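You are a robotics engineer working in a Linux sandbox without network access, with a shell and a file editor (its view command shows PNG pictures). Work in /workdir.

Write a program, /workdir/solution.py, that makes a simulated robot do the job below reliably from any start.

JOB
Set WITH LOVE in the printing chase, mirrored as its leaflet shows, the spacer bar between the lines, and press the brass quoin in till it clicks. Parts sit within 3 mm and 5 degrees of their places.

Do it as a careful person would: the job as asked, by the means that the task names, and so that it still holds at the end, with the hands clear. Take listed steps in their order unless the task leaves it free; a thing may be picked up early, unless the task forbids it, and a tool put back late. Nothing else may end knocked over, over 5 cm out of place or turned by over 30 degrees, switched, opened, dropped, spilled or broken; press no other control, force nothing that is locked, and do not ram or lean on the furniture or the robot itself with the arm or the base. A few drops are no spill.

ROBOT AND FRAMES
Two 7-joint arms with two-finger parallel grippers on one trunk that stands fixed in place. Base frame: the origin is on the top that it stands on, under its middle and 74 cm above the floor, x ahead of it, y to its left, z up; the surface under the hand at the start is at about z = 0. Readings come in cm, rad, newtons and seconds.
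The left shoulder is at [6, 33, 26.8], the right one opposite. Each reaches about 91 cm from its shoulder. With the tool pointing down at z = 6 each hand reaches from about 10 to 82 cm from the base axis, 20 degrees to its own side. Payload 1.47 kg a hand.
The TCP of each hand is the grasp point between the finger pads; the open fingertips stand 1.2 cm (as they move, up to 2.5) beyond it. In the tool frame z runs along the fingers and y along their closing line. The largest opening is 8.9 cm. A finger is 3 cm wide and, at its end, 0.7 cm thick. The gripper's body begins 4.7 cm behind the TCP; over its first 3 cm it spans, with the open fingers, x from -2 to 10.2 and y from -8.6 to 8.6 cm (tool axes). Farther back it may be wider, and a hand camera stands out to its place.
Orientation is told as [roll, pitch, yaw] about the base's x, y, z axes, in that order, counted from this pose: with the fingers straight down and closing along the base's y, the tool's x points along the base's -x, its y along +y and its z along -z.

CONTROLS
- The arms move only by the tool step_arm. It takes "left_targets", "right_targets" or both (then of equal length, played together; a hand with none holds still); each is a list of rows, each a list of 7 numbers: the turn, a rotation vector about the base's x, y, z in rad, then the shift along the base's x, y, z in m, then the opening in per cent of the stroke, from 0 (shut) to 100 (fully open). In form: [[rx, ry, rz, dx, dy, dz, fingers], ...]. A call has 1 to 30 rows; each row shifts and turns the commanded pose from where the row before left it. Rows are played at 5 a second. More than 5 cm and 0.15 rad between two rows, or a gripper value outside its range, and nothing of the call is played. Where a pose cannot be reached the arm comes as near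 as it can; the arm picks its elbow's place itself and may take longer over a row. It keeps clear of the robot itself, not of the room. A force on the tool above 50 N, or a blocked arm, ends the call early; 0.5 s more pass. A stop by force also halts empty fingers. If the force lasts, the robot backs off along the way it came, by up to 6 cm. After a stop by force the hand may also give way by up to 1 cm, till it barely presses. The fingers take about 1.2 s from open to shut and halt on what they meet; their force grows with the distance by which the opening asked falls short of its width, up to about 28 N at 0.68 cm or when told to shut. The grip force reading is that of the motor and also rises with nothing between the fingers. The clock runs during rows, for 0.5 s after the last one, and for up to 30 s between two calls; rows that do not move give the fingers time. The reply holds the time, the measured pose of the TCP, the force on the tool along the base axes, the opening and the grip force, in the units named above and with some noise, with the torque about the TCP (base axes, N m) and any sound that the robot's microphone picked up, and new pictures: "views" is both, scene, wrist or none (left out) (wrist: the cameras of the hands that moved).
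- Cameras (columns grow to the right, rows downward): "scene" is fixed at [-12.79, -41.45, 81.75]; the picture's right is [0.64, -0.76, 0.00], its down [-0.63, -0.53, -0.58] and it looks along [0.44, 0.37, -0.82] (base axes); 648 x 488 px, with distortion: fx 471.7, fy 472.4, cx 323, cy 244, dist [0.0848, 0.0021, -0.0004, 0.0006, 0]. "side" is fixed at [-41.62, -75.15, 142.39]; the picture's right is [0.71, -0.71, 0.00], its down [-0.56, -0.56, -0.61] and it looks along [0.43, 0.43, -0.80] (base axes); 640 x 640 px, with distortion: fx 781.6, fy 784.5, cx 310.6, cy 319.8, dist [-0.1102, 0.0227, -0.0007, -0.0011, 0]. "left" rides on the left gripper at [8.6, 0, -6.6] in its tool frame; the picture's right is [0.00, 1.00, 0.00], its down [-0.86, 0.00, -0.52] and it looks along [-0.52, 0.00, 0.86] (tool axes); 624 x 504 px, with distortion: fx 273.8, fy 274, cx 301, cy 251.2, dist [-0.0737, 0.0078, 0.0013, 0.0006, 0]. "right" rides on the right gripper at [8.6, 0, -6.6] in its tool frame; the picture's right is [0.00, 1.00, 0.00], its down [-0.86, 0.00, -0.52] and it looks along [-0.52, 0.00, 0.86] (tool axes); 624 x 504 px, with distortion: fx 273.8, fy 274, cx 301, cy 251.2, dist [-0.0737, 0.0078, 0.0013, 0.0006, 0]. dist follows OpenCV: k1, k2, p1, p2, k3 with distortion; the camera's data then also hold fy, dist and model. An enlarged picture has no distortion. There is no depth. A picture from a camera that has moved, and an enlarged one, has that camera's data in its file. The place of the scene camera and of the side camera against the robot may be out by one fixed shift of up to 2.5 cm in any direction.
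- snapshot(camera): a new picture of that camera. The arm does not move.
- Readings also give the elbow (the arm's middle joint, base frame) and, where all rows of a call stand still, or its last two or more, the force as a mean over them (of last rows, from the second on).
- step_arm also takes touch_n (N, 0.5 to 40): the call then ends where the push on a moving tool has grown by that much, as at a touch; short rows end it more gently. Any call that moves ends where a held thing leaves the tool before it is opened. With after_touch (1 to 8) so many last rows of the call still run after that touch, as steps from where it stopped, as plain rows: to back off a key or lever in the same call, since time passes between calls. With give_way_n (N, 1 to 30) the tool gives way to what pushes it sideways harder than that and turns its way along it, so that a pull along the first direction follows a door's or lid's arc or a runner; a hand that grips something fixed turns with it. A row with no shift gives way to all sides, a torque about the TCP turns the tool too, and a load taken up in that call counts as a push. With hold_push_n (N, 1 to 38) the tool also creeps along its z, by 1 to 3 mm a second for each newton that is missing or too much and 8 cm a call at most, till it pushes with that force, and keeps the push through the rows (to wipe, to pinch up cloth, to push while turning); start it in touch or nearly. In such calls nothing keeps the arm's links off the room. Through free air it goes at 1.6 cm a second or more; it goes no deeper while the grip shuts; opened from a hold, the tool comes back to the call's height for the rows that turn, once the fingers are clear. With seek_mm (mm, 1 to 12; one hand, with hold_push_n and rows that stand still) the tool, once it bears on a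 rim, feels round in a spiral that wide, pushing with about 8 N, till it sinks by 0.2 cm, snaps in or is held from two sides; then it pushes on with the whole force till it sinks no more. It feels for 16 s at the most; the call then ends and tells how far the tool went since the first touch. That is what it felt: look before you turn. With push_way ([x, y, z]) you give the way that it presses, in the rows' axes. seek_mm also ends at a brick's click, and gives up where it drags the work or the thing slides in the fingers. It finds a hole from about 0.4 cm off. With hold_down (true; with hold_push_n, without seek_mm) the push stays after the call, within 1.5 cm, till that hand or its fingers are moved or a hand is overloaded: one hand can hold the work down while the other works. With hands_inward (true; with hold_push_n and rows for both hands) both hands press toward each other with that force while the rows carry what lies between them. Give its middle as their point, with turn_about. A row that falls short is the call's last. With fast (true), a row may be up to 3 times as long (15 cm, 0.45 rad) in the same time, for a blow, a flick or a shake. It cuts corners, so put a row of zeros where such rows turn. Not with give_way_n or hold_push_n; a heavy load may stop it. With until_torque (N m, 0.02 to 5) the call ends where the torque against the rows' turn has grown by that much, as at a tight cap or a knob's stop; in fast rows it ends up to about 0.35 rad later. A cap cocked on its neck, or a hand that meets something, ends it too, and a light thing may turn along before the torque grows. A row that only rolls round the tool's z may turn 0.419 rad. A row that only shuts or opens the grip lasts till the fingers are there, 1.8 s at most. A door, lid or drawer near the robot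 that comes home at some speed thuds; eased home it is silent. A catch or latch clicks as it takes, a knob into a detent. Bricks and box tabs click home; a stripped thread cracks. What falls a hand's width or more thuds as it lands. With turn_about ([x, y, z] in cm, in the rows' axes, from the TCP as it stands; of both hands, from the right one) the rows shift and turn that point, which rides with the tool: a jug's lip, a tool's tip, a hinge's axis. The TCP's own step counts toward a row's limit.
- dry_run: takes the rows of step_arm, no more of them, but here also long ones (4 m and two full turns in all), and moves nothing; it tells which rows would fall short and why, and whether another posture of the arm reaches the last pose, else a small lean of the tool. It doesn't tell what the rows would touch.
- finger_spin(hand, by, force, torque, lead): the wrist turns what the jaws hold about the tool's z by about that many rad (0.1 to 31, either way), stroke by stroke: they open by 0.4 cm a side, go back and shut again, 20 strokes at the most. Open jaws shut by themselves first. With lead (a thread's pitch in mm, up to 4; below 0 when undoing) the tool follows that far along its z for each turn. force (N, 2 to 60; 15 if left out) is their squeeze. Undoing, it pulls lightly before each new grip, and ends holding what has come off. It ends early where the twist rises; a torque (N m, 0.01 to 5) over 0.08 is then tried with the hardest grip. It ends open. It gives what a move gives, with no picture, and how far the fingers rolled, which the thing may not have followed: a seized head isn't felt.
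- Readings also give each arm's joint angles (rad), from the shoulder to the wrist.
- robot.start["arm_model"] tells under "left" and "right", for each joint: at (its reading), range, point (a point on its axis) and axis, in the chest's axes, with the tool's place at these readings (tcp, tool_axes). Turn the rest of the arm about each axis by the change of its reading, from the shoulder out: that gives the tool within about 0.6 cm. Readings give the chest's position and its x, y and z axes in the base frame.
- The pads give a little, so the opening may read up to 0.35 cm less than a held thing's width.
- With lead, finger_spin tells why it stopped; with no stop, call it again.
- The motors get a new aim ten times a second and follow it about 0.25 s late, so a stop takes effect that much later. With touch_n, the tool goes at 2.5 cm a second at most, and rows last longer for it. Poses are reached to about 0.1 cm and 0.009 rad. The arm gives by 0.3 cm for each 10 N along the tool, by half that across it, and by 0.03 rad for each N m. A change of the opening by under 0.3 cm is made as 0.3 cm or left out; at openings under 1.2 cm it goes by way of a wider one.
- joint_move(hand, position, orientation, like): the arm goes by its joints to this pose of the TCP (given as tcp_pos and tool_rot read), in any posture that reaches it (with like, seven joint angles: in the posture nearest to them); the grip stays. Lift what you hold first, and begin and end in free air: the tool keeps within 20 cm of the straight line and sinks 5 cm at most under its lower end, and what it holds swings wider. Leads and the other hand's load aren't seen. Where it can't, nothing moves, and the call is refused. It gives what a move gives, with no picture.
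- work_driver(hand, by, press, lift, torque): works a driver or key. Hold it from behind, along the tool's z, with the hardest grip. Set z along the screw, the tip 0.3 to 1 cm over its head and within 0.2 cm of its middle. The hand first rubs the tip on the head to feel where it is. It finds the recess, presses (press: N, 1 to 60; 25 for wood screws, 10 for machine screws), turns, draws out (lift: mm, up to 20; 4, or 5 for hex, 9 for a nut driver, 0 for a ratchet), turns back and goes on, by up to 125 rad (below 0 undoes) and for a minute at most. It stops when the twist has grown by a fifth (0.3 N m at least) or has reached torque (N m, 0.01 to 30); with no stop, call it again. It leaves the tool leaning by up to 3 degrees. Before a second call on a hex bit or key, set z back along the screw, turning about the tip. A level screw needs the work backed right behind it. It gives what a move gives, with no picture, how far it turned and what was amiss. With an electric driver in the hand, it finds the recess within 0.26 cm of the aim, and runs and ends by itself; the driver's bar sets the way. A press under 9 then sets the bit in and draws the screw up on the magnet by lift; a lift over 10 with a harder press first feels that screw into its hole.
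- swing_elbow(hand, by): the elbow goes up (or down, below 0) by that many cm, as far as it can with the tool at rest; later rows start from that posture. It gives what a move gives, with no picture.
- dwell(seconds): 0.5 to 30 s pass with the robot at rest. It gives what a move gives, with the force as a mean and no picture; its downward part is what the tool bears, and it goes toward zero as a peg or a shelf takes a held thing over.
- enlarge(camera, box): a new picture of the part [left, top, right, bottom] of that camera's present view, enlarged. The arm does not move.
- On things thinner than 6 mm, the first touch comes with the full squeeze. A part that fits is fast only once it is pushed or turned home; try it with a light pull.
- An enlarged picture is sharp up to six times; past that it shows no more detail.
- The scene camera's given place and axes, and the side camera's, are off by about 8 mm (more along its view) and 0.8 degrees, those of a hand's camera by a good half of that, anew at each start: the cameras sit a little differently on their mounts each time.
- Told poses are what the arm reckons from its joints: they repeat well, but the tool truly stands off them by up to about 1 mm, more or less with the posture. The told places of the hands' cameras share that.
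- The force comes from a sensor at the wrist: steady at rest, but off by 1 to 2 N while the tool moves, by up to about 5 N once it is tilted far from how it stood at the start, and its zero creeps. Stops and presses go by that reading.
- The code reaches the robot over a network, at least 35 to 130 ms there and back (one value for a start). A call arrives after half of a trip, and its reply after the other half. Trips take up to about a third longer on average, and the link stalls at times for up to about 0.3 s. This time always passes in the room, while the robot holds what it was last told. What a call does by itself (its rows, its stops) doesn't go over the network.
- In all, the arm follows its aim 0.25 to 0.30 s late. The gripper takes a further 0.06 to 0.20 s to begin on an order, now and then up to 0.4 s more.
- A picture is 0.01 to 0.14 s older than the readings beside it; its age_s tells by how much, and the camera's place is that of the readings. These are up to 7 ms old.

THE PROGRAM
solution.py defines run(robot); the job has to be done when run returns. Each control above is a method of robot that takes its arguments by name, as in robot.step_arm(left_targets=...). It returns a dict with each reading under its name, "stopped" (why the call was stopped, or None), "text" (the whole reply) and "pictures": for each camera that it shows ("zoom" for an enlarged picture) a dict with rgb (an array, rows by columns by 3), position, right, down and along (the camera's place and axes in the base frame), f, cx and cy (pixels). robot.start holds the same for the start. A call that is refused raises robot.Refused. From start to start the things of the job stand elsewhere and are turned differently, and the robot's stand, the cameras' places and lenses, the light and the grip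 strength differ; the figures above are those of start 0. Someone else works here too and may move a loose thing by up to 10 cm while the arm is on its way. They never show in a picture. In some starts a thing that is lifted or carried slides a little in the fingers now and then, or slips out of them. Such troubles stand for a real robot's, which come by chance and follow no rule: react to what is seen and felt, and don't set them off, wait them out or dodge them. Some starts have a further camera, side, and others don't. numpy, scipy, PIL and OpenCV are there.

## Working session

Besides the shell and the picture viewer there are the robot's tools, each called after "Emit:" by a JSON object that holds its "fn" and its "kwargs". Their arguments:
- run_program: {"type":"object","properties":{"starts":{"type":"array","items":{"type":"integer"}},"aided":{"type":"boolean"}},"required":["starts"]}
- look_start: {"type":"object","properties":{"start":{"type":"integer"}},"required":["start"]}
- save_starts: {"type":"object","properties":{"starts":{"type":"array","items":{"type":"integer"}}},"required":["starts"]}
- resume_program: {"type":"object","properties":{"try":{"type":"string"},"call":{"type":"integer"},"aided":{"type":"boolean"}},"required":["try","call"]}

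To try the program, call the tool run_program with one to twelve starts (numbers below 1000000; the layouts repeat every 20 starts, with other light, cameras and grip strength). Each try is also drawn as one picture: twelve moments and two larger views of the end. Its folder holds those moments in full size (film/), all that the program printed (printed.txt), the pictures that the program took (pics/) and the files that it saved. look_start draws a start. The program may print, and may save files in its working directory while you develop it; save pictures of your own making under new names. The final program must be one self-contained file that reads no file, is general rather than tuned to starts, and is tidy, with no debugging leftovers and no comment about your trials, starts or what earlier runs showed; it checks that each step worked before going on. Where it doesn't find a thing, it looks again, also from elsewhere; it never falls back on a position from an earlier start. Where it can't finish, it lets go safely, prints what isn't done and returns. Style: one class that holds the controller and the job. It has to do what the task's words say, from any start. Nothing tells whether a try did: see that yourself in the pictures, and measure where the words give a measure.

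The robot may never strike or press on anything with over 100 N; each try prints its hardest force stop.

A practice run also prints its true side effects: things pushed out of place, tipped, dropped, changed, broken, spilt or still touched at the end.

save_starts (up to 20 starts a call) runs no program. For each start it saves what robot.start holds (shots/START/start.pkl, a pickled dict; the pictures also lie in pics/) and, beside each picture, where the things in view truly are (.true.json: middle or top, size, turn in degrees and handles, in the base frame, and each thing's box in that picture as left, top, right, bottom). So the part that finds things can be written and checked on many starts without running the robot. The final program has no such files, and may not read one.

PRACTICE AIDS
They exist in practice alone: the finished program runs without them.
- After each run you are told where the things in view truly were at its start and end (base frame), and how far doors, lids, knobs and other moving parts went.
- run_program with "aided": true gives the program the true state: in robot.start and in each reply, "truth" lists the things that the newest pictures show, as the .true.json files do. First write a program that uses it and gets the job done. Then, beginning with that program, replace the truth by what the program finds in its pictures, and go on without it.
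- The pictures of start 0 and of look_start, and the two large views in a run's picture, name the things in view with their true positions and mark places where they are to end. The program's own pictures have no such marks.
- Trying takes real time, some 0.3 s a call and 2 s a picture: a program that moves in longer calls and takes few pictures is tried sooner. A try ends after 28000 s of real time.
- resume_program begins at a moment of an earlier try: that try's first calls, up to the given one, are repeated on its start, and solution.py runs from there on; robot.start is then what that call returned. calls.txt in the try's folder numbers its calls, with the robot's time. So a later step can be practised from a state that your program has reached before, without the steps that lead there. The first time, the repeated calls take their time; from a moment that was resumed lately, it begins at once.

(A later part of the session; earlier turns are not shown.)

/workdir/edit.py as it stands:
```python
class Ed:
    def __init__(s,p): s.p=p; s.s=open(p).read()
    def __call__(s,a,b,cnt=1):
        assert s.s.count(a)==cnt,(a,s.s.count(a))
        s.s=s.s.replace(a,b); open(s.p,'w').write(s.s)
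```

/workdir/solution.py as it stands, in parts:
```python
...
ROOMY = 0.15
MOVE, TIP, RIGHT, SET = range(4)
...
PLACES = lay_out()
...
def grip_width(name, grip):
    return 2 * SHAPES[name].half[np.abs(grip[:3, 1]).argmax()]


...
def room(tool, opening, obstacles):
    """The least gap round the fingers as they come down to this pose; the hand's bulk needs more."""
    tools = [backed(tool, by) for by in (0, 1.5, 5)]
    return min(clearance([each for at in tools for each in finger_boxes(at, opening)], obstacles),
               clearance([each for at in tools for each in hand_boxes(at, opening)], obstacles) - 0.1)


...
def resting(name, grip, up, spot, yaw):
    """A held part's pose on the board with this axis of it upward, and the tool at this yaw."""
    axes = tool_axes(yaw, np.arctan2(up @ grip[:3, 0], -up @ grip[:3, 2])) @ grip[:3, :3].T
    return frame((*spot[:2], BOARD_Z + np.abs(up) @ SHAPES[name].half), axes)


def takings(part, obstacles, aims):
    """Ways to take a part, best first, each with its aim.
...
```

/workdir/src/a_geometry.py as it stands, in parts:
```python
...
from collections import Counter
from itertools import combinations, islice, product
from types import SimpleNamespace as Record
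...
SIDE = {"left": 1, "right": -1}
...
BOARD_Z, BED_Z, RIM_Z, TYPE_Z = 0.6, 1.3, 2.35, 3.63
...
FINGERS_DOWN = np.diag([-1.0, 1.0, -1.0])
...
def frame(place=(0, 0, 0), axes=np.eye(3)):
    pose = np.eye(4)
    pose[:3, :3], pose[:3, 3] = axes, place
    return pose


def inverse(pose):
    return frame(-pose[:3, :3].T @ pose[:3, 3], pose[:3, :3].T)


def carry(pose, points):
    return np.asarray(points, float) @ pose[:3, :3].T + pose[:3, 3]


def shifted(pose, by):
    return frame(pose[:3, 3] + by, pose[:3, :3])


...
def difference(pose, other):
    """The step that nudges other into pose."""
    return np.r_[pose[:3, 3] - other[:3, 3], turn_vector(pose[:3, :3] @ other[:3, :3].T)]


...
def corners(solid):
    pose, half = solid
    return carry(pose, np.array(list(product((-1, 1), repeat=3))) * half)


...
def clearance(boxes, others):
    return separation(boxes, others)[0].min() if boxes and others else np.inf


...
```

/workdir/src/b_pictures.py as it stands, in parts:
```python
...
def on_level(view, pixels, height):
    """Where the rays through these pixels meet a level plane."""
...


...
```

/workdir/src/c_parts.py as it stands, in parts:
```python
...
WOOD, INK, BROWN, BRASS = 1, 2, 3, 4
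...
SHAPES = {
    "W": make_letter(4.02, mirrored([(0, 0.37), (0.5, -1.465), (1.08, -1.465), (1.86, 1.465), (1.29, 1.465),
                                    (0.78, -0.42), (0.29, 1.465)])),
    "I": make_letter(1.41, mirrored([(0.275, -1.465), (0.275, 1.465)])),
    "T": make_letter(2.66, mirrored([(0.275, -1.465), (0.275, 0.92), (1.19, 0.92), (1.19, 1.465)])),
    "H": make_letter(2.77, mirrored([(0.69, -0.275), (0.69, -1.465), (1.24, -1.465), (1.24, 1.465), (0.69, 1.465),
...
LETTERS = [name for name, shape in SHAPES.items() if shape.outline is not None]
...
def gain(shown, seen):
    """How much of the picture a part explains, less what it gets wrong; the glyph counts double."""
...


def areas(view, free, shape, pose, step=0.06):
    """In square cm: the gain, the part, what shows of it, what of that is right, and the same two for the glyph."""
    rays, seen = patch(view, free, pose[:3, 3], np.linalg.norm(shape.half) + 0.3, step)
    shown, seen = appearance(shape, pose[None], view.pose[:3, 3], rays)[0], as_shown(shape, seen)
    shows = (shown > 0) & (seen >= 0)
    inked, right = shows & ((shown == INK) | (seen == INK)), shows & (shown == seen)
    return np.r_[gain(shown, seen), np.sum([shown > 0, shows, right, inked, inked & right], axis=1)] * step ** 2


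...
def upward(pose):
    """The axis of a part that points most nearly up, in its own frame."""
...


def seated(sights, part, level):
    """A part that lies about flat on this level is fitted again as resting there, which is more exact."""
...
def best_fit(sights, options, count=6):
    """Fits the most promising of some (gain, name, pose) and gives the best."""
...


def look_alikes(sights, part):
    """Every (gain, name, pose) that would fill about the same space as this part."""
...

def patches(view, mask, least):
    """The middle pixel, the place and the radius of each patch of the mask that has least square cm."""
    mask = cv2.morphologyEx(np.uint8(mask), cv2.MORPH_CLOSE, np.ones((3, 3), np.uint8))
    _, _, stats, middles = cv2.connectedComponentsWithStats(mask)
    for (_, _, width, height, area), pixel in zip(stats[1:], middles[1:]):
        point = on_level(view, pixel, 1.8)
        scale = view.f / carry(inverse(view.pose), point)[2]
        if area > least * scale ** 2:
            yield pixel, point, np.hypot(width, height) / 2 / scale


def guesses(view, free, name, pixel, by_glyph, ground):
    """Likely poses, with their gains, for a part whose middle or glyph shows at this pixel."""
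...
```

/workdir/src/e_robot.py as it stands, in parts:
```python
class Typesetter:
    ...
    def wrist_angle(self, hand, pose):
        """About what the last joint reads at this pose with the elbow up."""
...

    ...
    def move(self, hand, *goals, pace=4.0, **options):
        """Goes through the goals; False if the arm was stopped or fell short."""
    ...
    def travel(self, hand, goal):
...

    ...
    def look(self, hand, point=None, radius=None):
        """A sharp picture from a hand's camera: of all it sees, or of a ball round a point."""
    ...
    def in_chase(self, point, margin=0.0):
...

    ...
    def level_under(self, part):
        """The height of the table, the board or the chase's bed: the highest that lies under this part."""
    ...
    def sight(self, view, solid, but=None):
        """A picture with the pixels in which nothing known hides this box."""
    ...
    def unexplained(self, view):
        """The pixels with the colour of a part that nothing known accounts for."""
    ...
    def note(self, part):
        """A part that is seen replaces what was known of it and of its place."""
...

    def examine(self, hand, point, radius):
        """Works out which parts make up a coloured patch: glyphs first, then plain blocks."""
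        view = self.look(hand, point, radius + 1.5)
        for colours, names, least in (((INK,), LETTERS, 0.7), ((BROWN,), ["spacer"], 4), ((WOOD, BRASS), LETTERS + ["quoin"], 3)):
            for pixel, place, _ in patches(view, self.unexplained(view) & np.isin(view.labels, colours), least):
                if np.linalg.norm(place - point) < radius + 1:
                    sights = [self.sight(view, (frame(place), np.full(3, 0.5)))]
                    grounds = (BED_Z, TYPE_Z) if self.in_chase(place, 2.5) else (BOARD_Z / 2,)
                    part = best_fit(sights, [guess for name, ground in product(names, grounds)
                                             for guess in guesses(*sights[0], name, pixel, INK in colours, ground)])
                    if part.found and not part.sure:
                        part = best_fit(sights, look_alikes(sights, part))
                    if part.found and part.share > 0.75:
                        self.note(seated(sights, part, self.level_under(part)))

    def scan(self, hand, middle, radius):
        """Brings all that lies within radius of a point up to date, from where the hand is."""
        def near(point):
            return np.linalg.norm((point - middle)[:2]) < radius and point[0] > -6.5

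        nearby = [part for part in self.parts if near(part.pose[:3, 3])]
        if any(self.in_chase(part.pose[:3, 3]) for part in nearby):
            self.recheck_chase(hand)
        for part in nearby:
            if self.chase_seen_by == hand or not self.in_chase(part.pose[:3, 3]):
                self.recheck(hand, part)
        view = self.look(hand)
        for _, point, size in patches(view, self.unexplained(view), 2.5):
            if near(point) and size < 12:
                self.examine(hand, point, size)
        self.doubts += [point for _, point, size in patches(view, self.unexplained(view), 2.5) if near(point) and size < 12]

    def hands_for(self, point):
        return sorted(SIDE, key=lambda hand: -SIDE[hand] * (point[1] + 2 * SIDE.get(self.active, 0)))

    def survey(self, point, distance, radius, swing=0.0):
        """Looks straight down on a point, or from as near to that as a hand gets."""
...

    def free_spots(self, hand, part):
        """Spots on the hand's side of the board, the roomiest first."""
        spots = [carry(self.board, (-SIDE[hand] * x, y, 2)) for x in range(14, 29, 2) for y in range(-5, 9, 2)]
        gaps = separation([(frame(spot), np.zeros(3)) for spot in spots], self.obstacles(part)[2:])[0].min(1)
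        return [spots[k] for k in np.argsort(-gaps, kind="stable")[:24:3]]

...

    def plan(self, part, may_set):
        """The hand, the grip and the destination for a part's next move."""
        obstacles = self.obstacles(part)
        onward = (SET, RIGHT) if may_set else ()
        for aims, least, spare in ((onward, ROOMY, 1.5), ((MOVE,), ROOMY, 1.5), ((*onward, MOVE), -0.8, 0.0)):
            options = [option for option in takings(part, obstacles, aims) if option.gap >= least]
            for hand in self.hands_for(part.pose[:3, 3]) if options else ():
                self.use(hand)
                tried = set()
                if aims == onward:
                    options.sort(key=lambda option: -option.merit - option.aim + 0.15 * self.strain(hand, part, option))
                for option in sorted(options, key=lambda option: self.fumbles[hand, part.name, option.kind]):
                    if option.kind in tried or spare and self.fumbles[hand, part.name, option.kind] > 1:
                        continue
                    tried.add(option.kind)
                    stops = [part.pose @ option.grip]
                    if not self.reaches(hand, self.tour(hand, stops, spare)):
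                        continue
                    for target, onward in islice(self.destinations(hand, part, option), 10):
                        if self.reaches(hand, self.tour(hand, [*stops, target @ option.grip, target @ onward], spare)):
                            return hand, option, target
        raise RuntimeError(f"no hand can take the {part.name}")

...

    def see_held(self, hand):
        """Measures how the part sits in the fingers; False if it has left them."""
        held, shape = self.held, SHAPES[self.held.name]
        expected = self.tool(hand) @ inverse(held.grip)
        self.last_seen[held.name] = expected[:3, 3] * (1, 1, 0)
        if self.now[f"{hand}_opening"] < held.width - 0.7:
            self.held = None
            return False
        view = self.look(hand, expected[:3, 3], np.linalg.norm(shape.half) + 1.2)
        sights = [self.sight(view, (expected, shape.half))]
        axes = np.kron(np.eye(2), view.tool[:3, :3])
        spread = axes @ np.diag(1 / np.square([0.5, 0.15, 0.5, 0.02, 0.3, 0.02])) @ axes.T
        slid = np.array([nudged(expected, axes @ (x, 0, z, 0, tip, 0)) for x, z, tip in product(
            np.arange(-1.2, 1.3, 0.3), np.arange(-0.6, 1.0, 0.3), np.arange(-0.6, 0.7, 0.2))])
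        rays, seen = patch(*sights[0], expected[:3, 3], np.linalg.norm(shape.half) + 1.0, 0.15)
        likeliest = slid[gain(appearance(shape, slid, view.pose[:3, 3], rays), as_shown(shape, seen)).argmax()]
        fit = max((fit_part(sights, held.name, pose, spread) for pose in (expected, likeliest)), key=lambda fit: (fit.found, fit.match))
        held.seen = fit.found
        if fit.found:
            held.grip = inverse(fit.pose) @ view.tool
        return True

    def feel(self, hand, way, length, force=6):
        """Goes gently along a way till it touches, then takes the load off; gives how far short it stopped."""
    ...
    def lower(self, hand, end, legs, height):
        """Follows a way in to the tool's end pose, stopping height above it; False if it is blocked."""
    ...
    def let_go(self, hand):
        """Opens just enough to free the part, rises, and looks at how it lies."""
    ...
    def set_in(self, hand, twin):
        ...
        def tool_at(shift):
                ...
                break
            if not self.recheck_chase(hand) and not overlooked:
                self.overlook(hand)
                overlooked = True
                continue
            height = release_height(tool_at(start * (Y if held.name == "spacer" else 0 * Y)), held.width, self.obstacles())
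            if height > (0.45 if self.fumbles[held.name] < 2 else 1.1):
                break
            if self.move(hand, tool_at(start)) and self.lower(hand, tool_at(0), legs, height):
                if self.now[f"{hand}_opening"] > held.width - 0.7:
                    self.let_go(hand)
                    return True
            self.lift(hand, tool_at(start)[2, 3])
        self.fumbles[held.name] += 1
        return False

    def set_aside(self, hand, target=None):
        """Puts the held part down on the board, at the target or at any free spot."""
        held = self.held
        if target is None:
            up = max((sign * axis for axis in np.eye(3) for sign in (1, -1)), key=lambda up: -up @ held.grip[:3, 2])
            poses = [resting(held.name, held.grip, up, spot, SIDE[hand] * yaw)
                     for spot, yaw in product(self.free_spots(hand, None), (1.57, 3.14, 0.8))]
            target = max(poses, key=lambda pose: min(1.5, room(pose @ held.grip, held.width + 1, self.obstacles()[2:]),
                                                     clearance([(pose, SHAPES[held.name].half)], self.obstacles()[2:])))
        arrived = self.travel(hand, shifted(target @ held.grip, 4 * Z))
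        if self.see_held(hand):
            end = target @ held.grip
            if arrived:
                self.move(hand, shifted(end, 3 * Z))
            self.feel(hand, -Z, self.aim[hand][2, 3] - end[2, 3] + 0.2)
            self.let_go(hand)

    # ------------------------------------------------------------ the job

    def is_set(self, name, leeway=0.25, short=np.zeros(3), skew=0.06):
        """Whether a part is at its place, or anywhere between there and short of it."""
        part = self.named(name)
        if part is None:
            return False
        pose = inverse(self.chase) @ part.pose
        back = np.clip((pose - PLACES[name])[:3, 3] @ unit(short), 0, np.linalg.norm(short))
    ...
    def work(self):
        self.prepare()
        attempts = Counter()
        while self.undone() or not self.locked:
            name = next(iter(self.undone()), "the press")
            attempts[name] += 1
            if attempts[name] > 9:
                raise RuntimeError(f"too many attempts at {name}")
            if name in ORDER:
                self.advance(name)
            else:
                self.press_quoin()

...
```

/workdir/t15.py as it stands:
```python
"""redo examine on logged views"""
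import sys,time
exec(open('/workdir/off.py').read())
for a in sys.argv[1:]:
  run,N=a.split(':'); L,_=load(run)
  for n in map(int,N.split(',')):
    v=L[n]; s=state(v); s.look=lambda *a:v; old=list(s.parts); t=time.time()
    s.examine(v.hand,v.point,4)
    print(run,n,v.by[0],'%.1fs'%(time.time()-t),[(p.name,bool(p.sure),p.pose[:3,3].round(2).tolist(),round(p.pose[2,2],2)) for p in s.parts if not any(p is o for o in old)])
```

View /workdir/v/s.png

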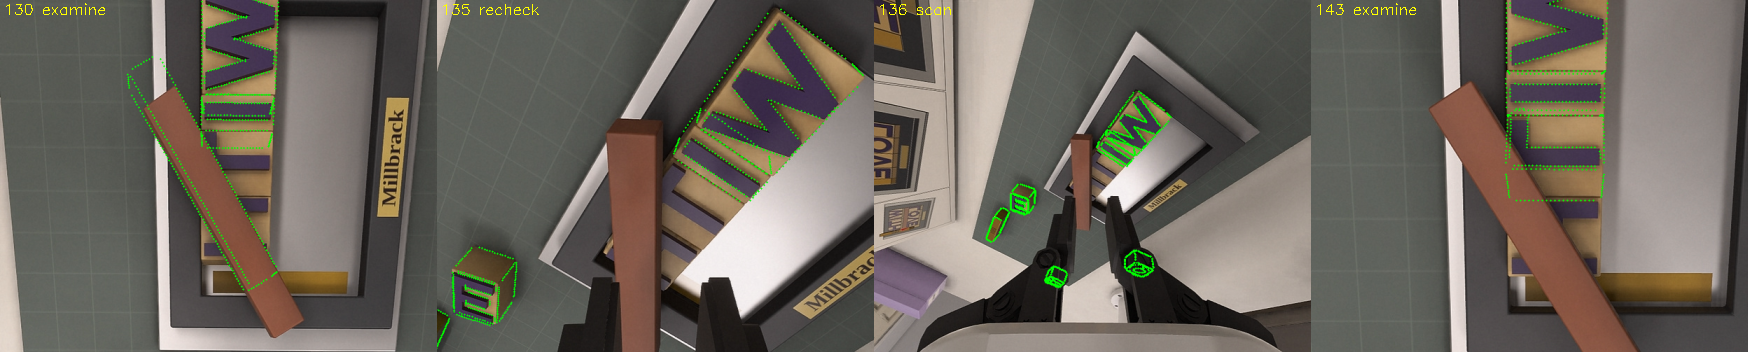

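```bash
cd /workdir; python - <<'EOF'
from edit import Ed
rep=Ed('src/c_parts.py')
rep('''    return np.r_[gain(shown, seen), np.sum([shown > 0, shows, right, inked, inked & right], axis=1)] * step ** 2
''','''    nearness = (20 / np.linalg.norm(pose[:3, 3] - view.pose[:3, 3])) ** 2
    return np.r_[gain(shown, seen) * nearness, np.sum([shown > 0, shows, right, inked, inked & right], axis=1)] * step ** 2
''')
rep('''    """In square cm: the gain, the part, what shows of it, what of that is right, and the same two for the glyph."""''',
'''    """The gain, then in square cm: the part, what shows of it, what of that is right, and the same two for the glyph."""''')
rep('''def patches(view, mask, least):
    """The middle pixel, the place and the radius of each patch of the mask that has least square cm."""
    mask = cv2.morphologyEx(np.uint8(mask), cv2.MORPH_CLOSE, np.ones((3, 3), np.uint8))
    _, _, stats, middles = cv2.connectedComponentsWithStats(mask)
    for (_, _, width, height, area), pixel in zip(stats[1:], middles[1:]):
        point = on_level(view, pixel, 1.8)
        scale = view.f / carry(inverse(view.pose), point)[2]
        if area > least * scale ** 2:
            yield pixel, point, np.hypot(width, height) / 2 / scale
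''','''def patches(view, mask, new, least):
    """The middle pixel, the place and the radius of each patch of the mask that has least square cm of new pixels."""
    mask = cv2.morphologyEx(np.uint8(mask), cv2.MORPH_CLOSE, np.ones((3, 3), np.uint8))
    count, numbers, stats, middles = cv2.connectedComponentsWithStats(mask)
    for (_, _, width, height, _), pixel, area in zip(stats[1:], middles[1:], np.bincount(numbers[new], minlength=count)[1:]):
        point = on_level(view, pixel, 1.8)
        scale = view.f / carry(inverse(view.pose), point)[2]
        if area > least * scale ** 2:
            yield pixel, point, np.hypot(width, height) / 2 / scale
''')
rep=Ed('src/e_robot.py')
s=rep.s; a=s.index('    def examine(self'); b=s.index('    def scan(self')
rep(s[a:b],'''    def examine(self, hand, point, radius):
        """Works out which parts make up a coloured patch: the spacer and glyphs first, then plain blocks.

        Over the chase they may lie on the type. The best fit is taken first, as it may hide the others.
        """
        stacked = self.in_chase(point, 2.5)
        radius, grounds = (max(radius, 6.0), (BED_Z, TYPE_Z)) if stacked else (radius, (BOARD_Z / 2,))
        view = self.look(hand, point, radius + 1.5)
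        for colours, names, least in (((BROWN,), ["spacer"], 4), ((INK,), LETTERS, 0.7), ((WOOD, BRASS), LETTERS + ["quoin"], 3)):
            for _ in range(8):
                new, mask, fits = self.unexplained(view), np.isin(view.labels, colours), []
                for pixel, place, _ in patches(view, mask if stacked and WOOD not in colours else mask & new, new, least):
                    if np.linalg.norm(place - point) < radius + 1:
                        sights = [self.sight(view, (frame(place + stacked * 3 * Z), np.full(3, 0.5)))]
                        part = best_fit(sights, [guess for name, ground in product(names, grounds)
                                                 for guess in guesses(*sights[0], name, pixel, INK in colours, ground)])
                        if part.found and not part.sure:
                            part = best_fit(sights, look_alikes(sights, part))
                        if part.found and part.share > 0.75:
                            fits.append(seated(sights, part, self.level_under(part)))
                if fits:
                    self.note(max(fits, key=lambda part: part.match))
                if len(fits) < 2 and not (fits and stacked):
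                    break

''')
rep('''        view = self.look(hand)
        for _, point, size in patches(view, self.unexplained(view), 2.5):
            if near(point) and size < 12:
                self.examine(hand, point, size)
        self.doubts += [point for _, point, size in patches(view, self.unexplained(view), 2.5) if near(point) and size < 12]
''','''        view = self.look(hand)

        def riddles():
            new = self.unexplained(view)
            return [(point, size) for _, point, size in patches(view, new, new, 2.5) if near(point) and size < 12]

        for point, size in riddles():
            self.examine(hand, point, size)
        self.doubts += [point for point, _ in riddles()]
''')
s=rep.s; a=s.index('    def free_spots(self'); b=s.index('    def plan(self')
rep(s[a:b],'''    def resting_places(self, hand, name, grip, up, but=None):
        """Poses on the hand's side of the board in which a held part can be put down, the roomiest first."""
        obstacles, places = self.obstacles(but)[2:], []
        spots = sorted(product(range(13, 31, 3), range(-6, 11, 3)), key=lambda spot: np.hypot(spot[0] - 19, spot[1] - 4))
        for yaw in SIDE[hand] * np.array([1.57, 2.35, 3.14, 0.8, 3.9, 4.7, 0.0, 5.5]):
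            poses = [resting(name, grip, up, carry(self.board, (-SIDE[hand] * x, y, 0)), yaw) for x, y in spots]
            gaps = [min(2.0, 2 * room(pose @ grip, grip_width(name, grip) + 1.0, obstacles),
                        clearance([(pose, SHAPES[name].half)], obstacles)) for pose in poses]
            places += [(gaps[k], rank, poses[k]) for rank, k in enumerate(np.argsort(np.negative(gaps), kind="stable")[:5:2])]
        return [pose for gap, _, pose in sorted(places, key=lambda place: place[1] - 2 * place[0]) if gap > 0.6]

    def destinations(self, hand, part, option):
        """Where the part may go with this grip: to its place, or to a spot from which the job goes on.

        Each comes with the grip for the move after this one.
        """
        if option.aim == SET:
            yield self.chase @ PLACES[part.name] @ inverse(option.setting), option.grip
            return
        for pose in self.resting_places(hand, part.name, option.grip, option.setting, part):
            if np.linalg.norm(difference(pose, part.pose)) > 1.0:
                onward = takings(Record(name=part.name, pose=pose, sure=True), self.obstacles(part), (SET, RIGHT))
                grips = {each.kind: each.grip for each in onward[::-1] if each.gap >= ROOMY}
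                yield from ((pose, grip) for grip in grips.values() if abs(self.wrist_angle(hand, pose @ grip)) < 2.4)

''')
s=rep.s; a=s.index('    def set_aside(self'); b=s.index('    # ------------------------------------------------------------ the job')
rep(s[a:b],'''    def set_aside(self, hand, *planned):
        """Puts the held part down on the board: as planned, or else at any free spot that the hand gets to."""
        held = self.held
        ups = [upward(pose) for pose in (*planned, frame(axes=FINGERS_DOWN) @ inverse(held.grip))]
        for target in chain(planned, (pose for up in ups for pose in self.resting_places(hand, held.name, held.grip, up))):
            arrived = self.travel(hand, shifted(target @ held.grip, 4 * Z))
            if arrived or not self.holds(hand):
                break
        else:
            arrived = False
        if self.see_held(hand):
            if arrived:
                self.move(hand, shifted(target @ held.grip, 3 * Z))
            lowest = corners((self.aim[hand] @ inverse(held.grip), SHAPES[held.name].half))[:, 2].min()
            self.feel(hand, -Z, lowest - BOARD_Z + 0.2)
            self.let_go(hand)

''')
rep('''    def see_held(self, hand):
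''','''    def holds(self, hand):
        return self.now[f"{hand}_opening"] > self.held.width - 0.7

    def see_held(self, hand):
''')
rep('''        if self.now[f"{hand}_opening"] < held.width - 0.7:
''','''        if not self.holds(hand):
''')
rep('''            if self.move(hand, tool_at(start)) and self.lower(hand, tool_at(0), legs, height):
                if self.now[f"{hand}_opening"] > held.width - 0.7:
                    self.let_go(hand)
                    return True
''','''            if self.move(hand, tool_at(start)) and self.lower(hand, tool_at(0), legs, height) and self.holds(hand):
                self.let_go(hand)
                return True
''')
rep("attempts[name] > 9","attempts[name] > 14")
rep=Ed('src/a_geometry.py')
rep("from itertools import combinations,","from itertools import chain, combinations,")
EOF
python t15.py 014_start426:130,143,170 014_start424:191,77,96,143 014_start421:67,104,140,147,172,179 013_start400:56,153 013_start412:114
```

```text
014_start426 130 examine 2.4s [('spacer', True, [32.78, 11.26, 4.27], np.float64(1.0))]
014_start426 143 examine 3.4s [('spacer', True, [32.82, 11.27, 4.25], np.float64(1.0))]
014_start426 170 examine 2.4s []
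014_start424 191 examine 0.3s [('spacer', True, [30.15, 2.01, 1.97], np.float64(1.0))]
014_start424 77 examine 0.9s [('T', True, [38.31, -8.21, 1.76], np.float64(1.0))]
014_start424 96 examine 1.0s [('H', False, [34.58, 15.96, 1.76], np.float64(-1.0))]
014_start424 143 examine 0.3s [('spacer', True, [26.95, 3.16, 2.57], np.float64(0.98))]
014_start421 67 examine 1.1s [('L', False, [28.18, 0.97, 2.43], np.float64(-0.0))]
014_start421 104 examine 1.2s [('H', False, [30.86, 6.93, 2.67], np.float64(0.0))]
014_start421 140 examine 1.7s [('E', False, [30.9, 6.7, 2.51], np.float64(-0.21))]
014_start421 147 examine 1.8s [('H', False, [30.81, 6.95, 2.66], np.float64(-0.0))]
014_start421 172 examine 0.9s []
014_start421 179 examine 1.0s [('H', False, [33.37, 27.93, 1.98], np.float64(0.0))]
013_start400 56 examine 0.9s [('V', True, [38.78, -25.44, 1.76], np.float64(1.0))]
013_start400 153 examine 0.9s [('E', True, [42.44, 20.65, 1.16], np.float64(1.0))]
013_start412 114 examine 0.8s [('L', True, [29.84, -7.12, 2.02], np.float64(0.96))]
```

```bash
cd /workdir && cat build.sh && wc -l src/*.py && cat devlog.py devdrop.py summ.sh ev.sh
```

```text
#!/bin/bash
cd /workdir; cat src/*.py "$@" > solution.py; python3 -m py_compile solution.py
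  186 src/a_geometry.py
  258 src/b_pictures.py
  288 src/c_parts.py
  165 src/d_grips.py
  733 src/e_robot.py
 1630 total

# ---- development logging
import pickle as _pk, time as _tm, traceback as _tb, sys as _sys
np.set_printoptions(suppress=True,precision=2,linewidth=200)
_LOG=[]; _S=[None]; _D=[0]
def _p(*a): print('%6.1f'%_S[0].now['time_s'],' '*_D[0],*a)
def _ps(pose): return '%s yaw %.1f tilt %.1f'%(pose[:3,3],np.degrees(np.arctan2(pose[1,0],pose[0,0])),np.degrees(np.arccos(np.clip(abs(pose[2,2]),-1,1))))
def _f(x):
    if isinstance(x,Record):
        if hasattr(x,'aim'): return '<aim%d open %.1f gap %.2f grip %s>'%(x.aim,x.opening,x.gap,x.grip[:3,3])
        if hasattr(x,'name'): return '<%s%s %s>'%(x.name,'' if x.sure else '?',_ps(x.pose))
    if isinstance(x,np.ndarray) and x.shape==(4,4): return _ps(x)
    if isinstance(x,tuple): return '('+', '.join(map(_f,x))+')'
    if isinstance(x,list): return '[%d]'%len(x)
    if isinstance(x,float): return '%.2f'%x
    return str(x)
_look=Typesetter.look
def _logged(self,hand,point=None,radius=None):
    v=_look(self,hand,point,radius)
    d={k:x for k,x in vars(v).items() if k not in('rgb','labels','warmth')}; d['by']=[_sys._getframe(1).f_code.co_name]; d['point']=point; d['t']=self.now['time_s']; d['hand']=hand
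    d['jpg']=cv2.imencode('.jpg',v.rgb,[cv2.IMWRITE_JPEG_QUALITY,95,cv2.IMWRITE_JPEG_SAMPLING_FACTOR,cv2.IMWRITE_JPEG_SAMPLING_FACTOR_444])[1]
    d['parts']=[(p.name,p.pose.copy(),p.sure) for p in self.parts]; d['chase']=self.chase; d['board']=self.board; d['leaflet']=self.leaflet; d['white']=self.white.get(hand)
    d['held']=self.held and dict(vars(self.held))
    _LOG.append(d); v.n=len(_LOG)-1
    return v
Typesetter.look=_logged
def _wrap(name,after=None,quiet=False):
    fn=getattr(Typesetter,name)
    def w(self,*a,**k):
        if not quiet: _p(name,*map(_f,a))
        _D[0]+=not quiet
        try: r=fn(self,*a,**k)
        finally: _D[0]-=not quiet
        if after: after(self,r,*a,**k)
        return r
    setattr(Typesetter,name,w)
def _aftermove(s,r,hand,*goals,**k):
    t=s.now['text']
    if not r or 'touch_n' in k:
        _p('move',r,(s.now['stopped'] or '')[:28+40*('touch_n' not in k)],'at',carry(inverse(s.chase),s.tool(hand)[:3,3]) if s.chase is not None else '','miss',difference(s.tool(hand),goals[-1])*[1,1,1,57,57,57],'F',s.now[hand+'_ft_force'],'open',s.now[hand+'_opening'])
def _afterheld(s,r,hand):
    _p('held #%d'%(len(_LOG)-1),r,s.held and (getattr(s.held,'seen',None),difference(s.held.grip,_LOG[-1]['held']['grip'])*[1,1,1,57,57,57]),'open',s.now[hand+'_opening'])
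def _afterre(s,r,hand,part):
    if not any(p is part for p in s.parts): _p('recheck #%d LOST'%(len(_LOG)-1),_f(part))
    elif s.in_chase(part.pose[:3,3]) and part.name in PLACES: _p('recheck #%d'%(len(_LOG)-1),part.name,'off',min((difference(inverse(s.chase)@part.pose@t,PLACES[part.name]) for t in twins(part.name)),key=lambda d:np.linalg.norm(d[3:]))*[1,1,1,57,57,57])
for _n in ('advance','inspect','survey','set_in','set_aside','push_spacer','review','overlook','locate_chase','press_quoin','park','let_go','calibrate'):
    if hasattr(Typesetter,_n): _wrap(_n,(lambda s,r,*a,**k:_p('->',r)) if _n=='set_in' else None)
_wrap('move',_aftermove,True); _wrap('see_held',_afterheld,True); _wrap('recheck',_afterre,True)
_wrap('plan',lambda s,r,p,m:_p('plan',_f(p),_f(r)),True)
_wrap('note',lambda s,r,p:_p('note #%d'%(len(_LOG)-1),_f(p),'share %.2f'%p.share),True)
_wrap('travel',lambda s,r,h,g:r or _p('travel failed',h,_f(g)),True)
_wrap('recheck_chase',lambda s,r,*a:_p('chase #%d'%(len(_LOG)-1),r,_f(s.chase)),True)
_run=run
_init=Typesetter.__init__
class _Spy:
    def __init__(s,r): s._r=r
    def __getattr__(s,n):
        f=getattr(s._r,n)
        if n=='dry_run':
            def d(**k):
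                rows=np.array(list(k.values())[0]); tag='DRY %s rows %d turn %.1f'%(list(k)[0][:1],len(rows),np.linalg.norm(rows[:,:3],axis=1).sum())
                try: r=f(**k)
                except Exception as e: _p(tag,'REFUSED',str(e)[:80]); raise
                if 'fall short' in r['text']:
                    m=r['text'].partition('(row ')[2]; i=int(m.partition(':')[0])
                    _p(tag,'at',_S[0].aim[list(k)[0][:-8]][:3,3]+100*rows[:i,3:6].sum(0),m[:60],'| other' if 'another posture' in m else '')
                return r
            return d
        if n!='step_arm': return f
        def g(**k):
            r=f(**k)
            if 'hold_push_n' in k: _p('PUSH',k['hold_push_n'],r['left_tcp_pos'],r['left_ft_force'],r['text'].partition('heard:')[2])
            else:
                for l in r['text'].split('\n'):
                    if any(w in l.lower() for w in('sound','heard','click','thud','microphone')): _p('SOUND',l[:200])
            return r
        return g
def _i(self,robot): _init(self,_Spy(robot)); _S[0]=self
Typesetter.__init__=_i
def run(robot):
    t0=_tm.process_time()
    try: _run(robot)
    except Exception: print(_tb.format_exc())
    _pk.dump((_LOG,None),open('log.pkl','wb'))
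    print('cpu %.0f views %d'%(_tm.process_time()-t0,len(_LOG))); print(' '*3000)

# ---- stress test: lets parts go over the chase
_set_in=Typesetter.set_in; _dropped=set(); _rng=[None]
def _dropping(self,hand,twin):
    if _rng[0] is None: _rng[0]=np.random.default_rng(int(self.robot.start['pictures']['left']['rgb'].sum())%100000)
    r=_rng[0]; n=self.held.name
    if n not in _dropped and n in _DROP:
        _dropped.add(n)
        end=self.chase@PLACES[n]@inverse(twin)@self.held.grip
        way=self.chase[:3,0]*SIDE[hand]
        at=carry(self.chase,(r.uniform(-7,6.5),r.uniform(-4,4),CARRY_Z))
        goal=frame(at-3*way,turn(r.uniform(-0.6,0.6)*Z)@end[:3,:3])
        if self.travel(hand,goal):
            j=self.jaws[hand]; self.jaws[hand]=min(STROKE,self.held.width+1.5)
            self.play(hand,[goal,shifted(goal,1.5*way),shifted(goal,4.5*way),shifted(goal,6*way)])
            self.aim[hand]=self.tool(hand); self.move(hand,shifted(self.aim[hand],2*Z)); self.set_jaws(hand,j)
            _p('DROP',n,carry(inverse(self.chase),at))
            self.held.width+=1; self.see_held(hand); return True
    return _set_in(self,hand,twin)
Typesetter.set_in=_dropping
_DROP=['T','H','spacer','O','V','E','quoin']
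#!/bin/bash
# summ.sh RUNPREFIX
for d in runs/$1*; do echo "== $d: $(grep -a 'Stopped\|Not set\|is locked\|Traceback' $d/printed.txt | cut -c1-120| tr '\n' ' ') | $(grep -a 'PUSH\|SOUND' $d/printed.txt | awk '{$1="";print}' | sed 's/\[[^]]*\]//g' | tr '\n' ';' | cut -c1-150)"; echo "   adv: $(grep -a ' advance ' $d/printed.txt | awk '{printf "%s ",$3}')  set_in False: $(grep -ac -e '-> False' $d/printed.txt) overlook: $(grep -ac ' overlook' $d/printed.txt) lost: $(grep -ac 'LOST' $d/printed.txt) left: $(grep -ac 'left the tool' $d/printed.txt)"; done
#!/bin/bash
# ev.sh RUN FROM TO : events between two times
awk -v a=$2 -v b=$3 '$1+0>=a && $1+0<=b' runs/$1/printed.txt | grep -av "move True\| park \|let_go\|-> True" | sed 's/np.True_/T/; s/np.False_/F/; s/array//; s/stopped in row/row/; s/  */ /g' | cut -c1-${4:-150}
```

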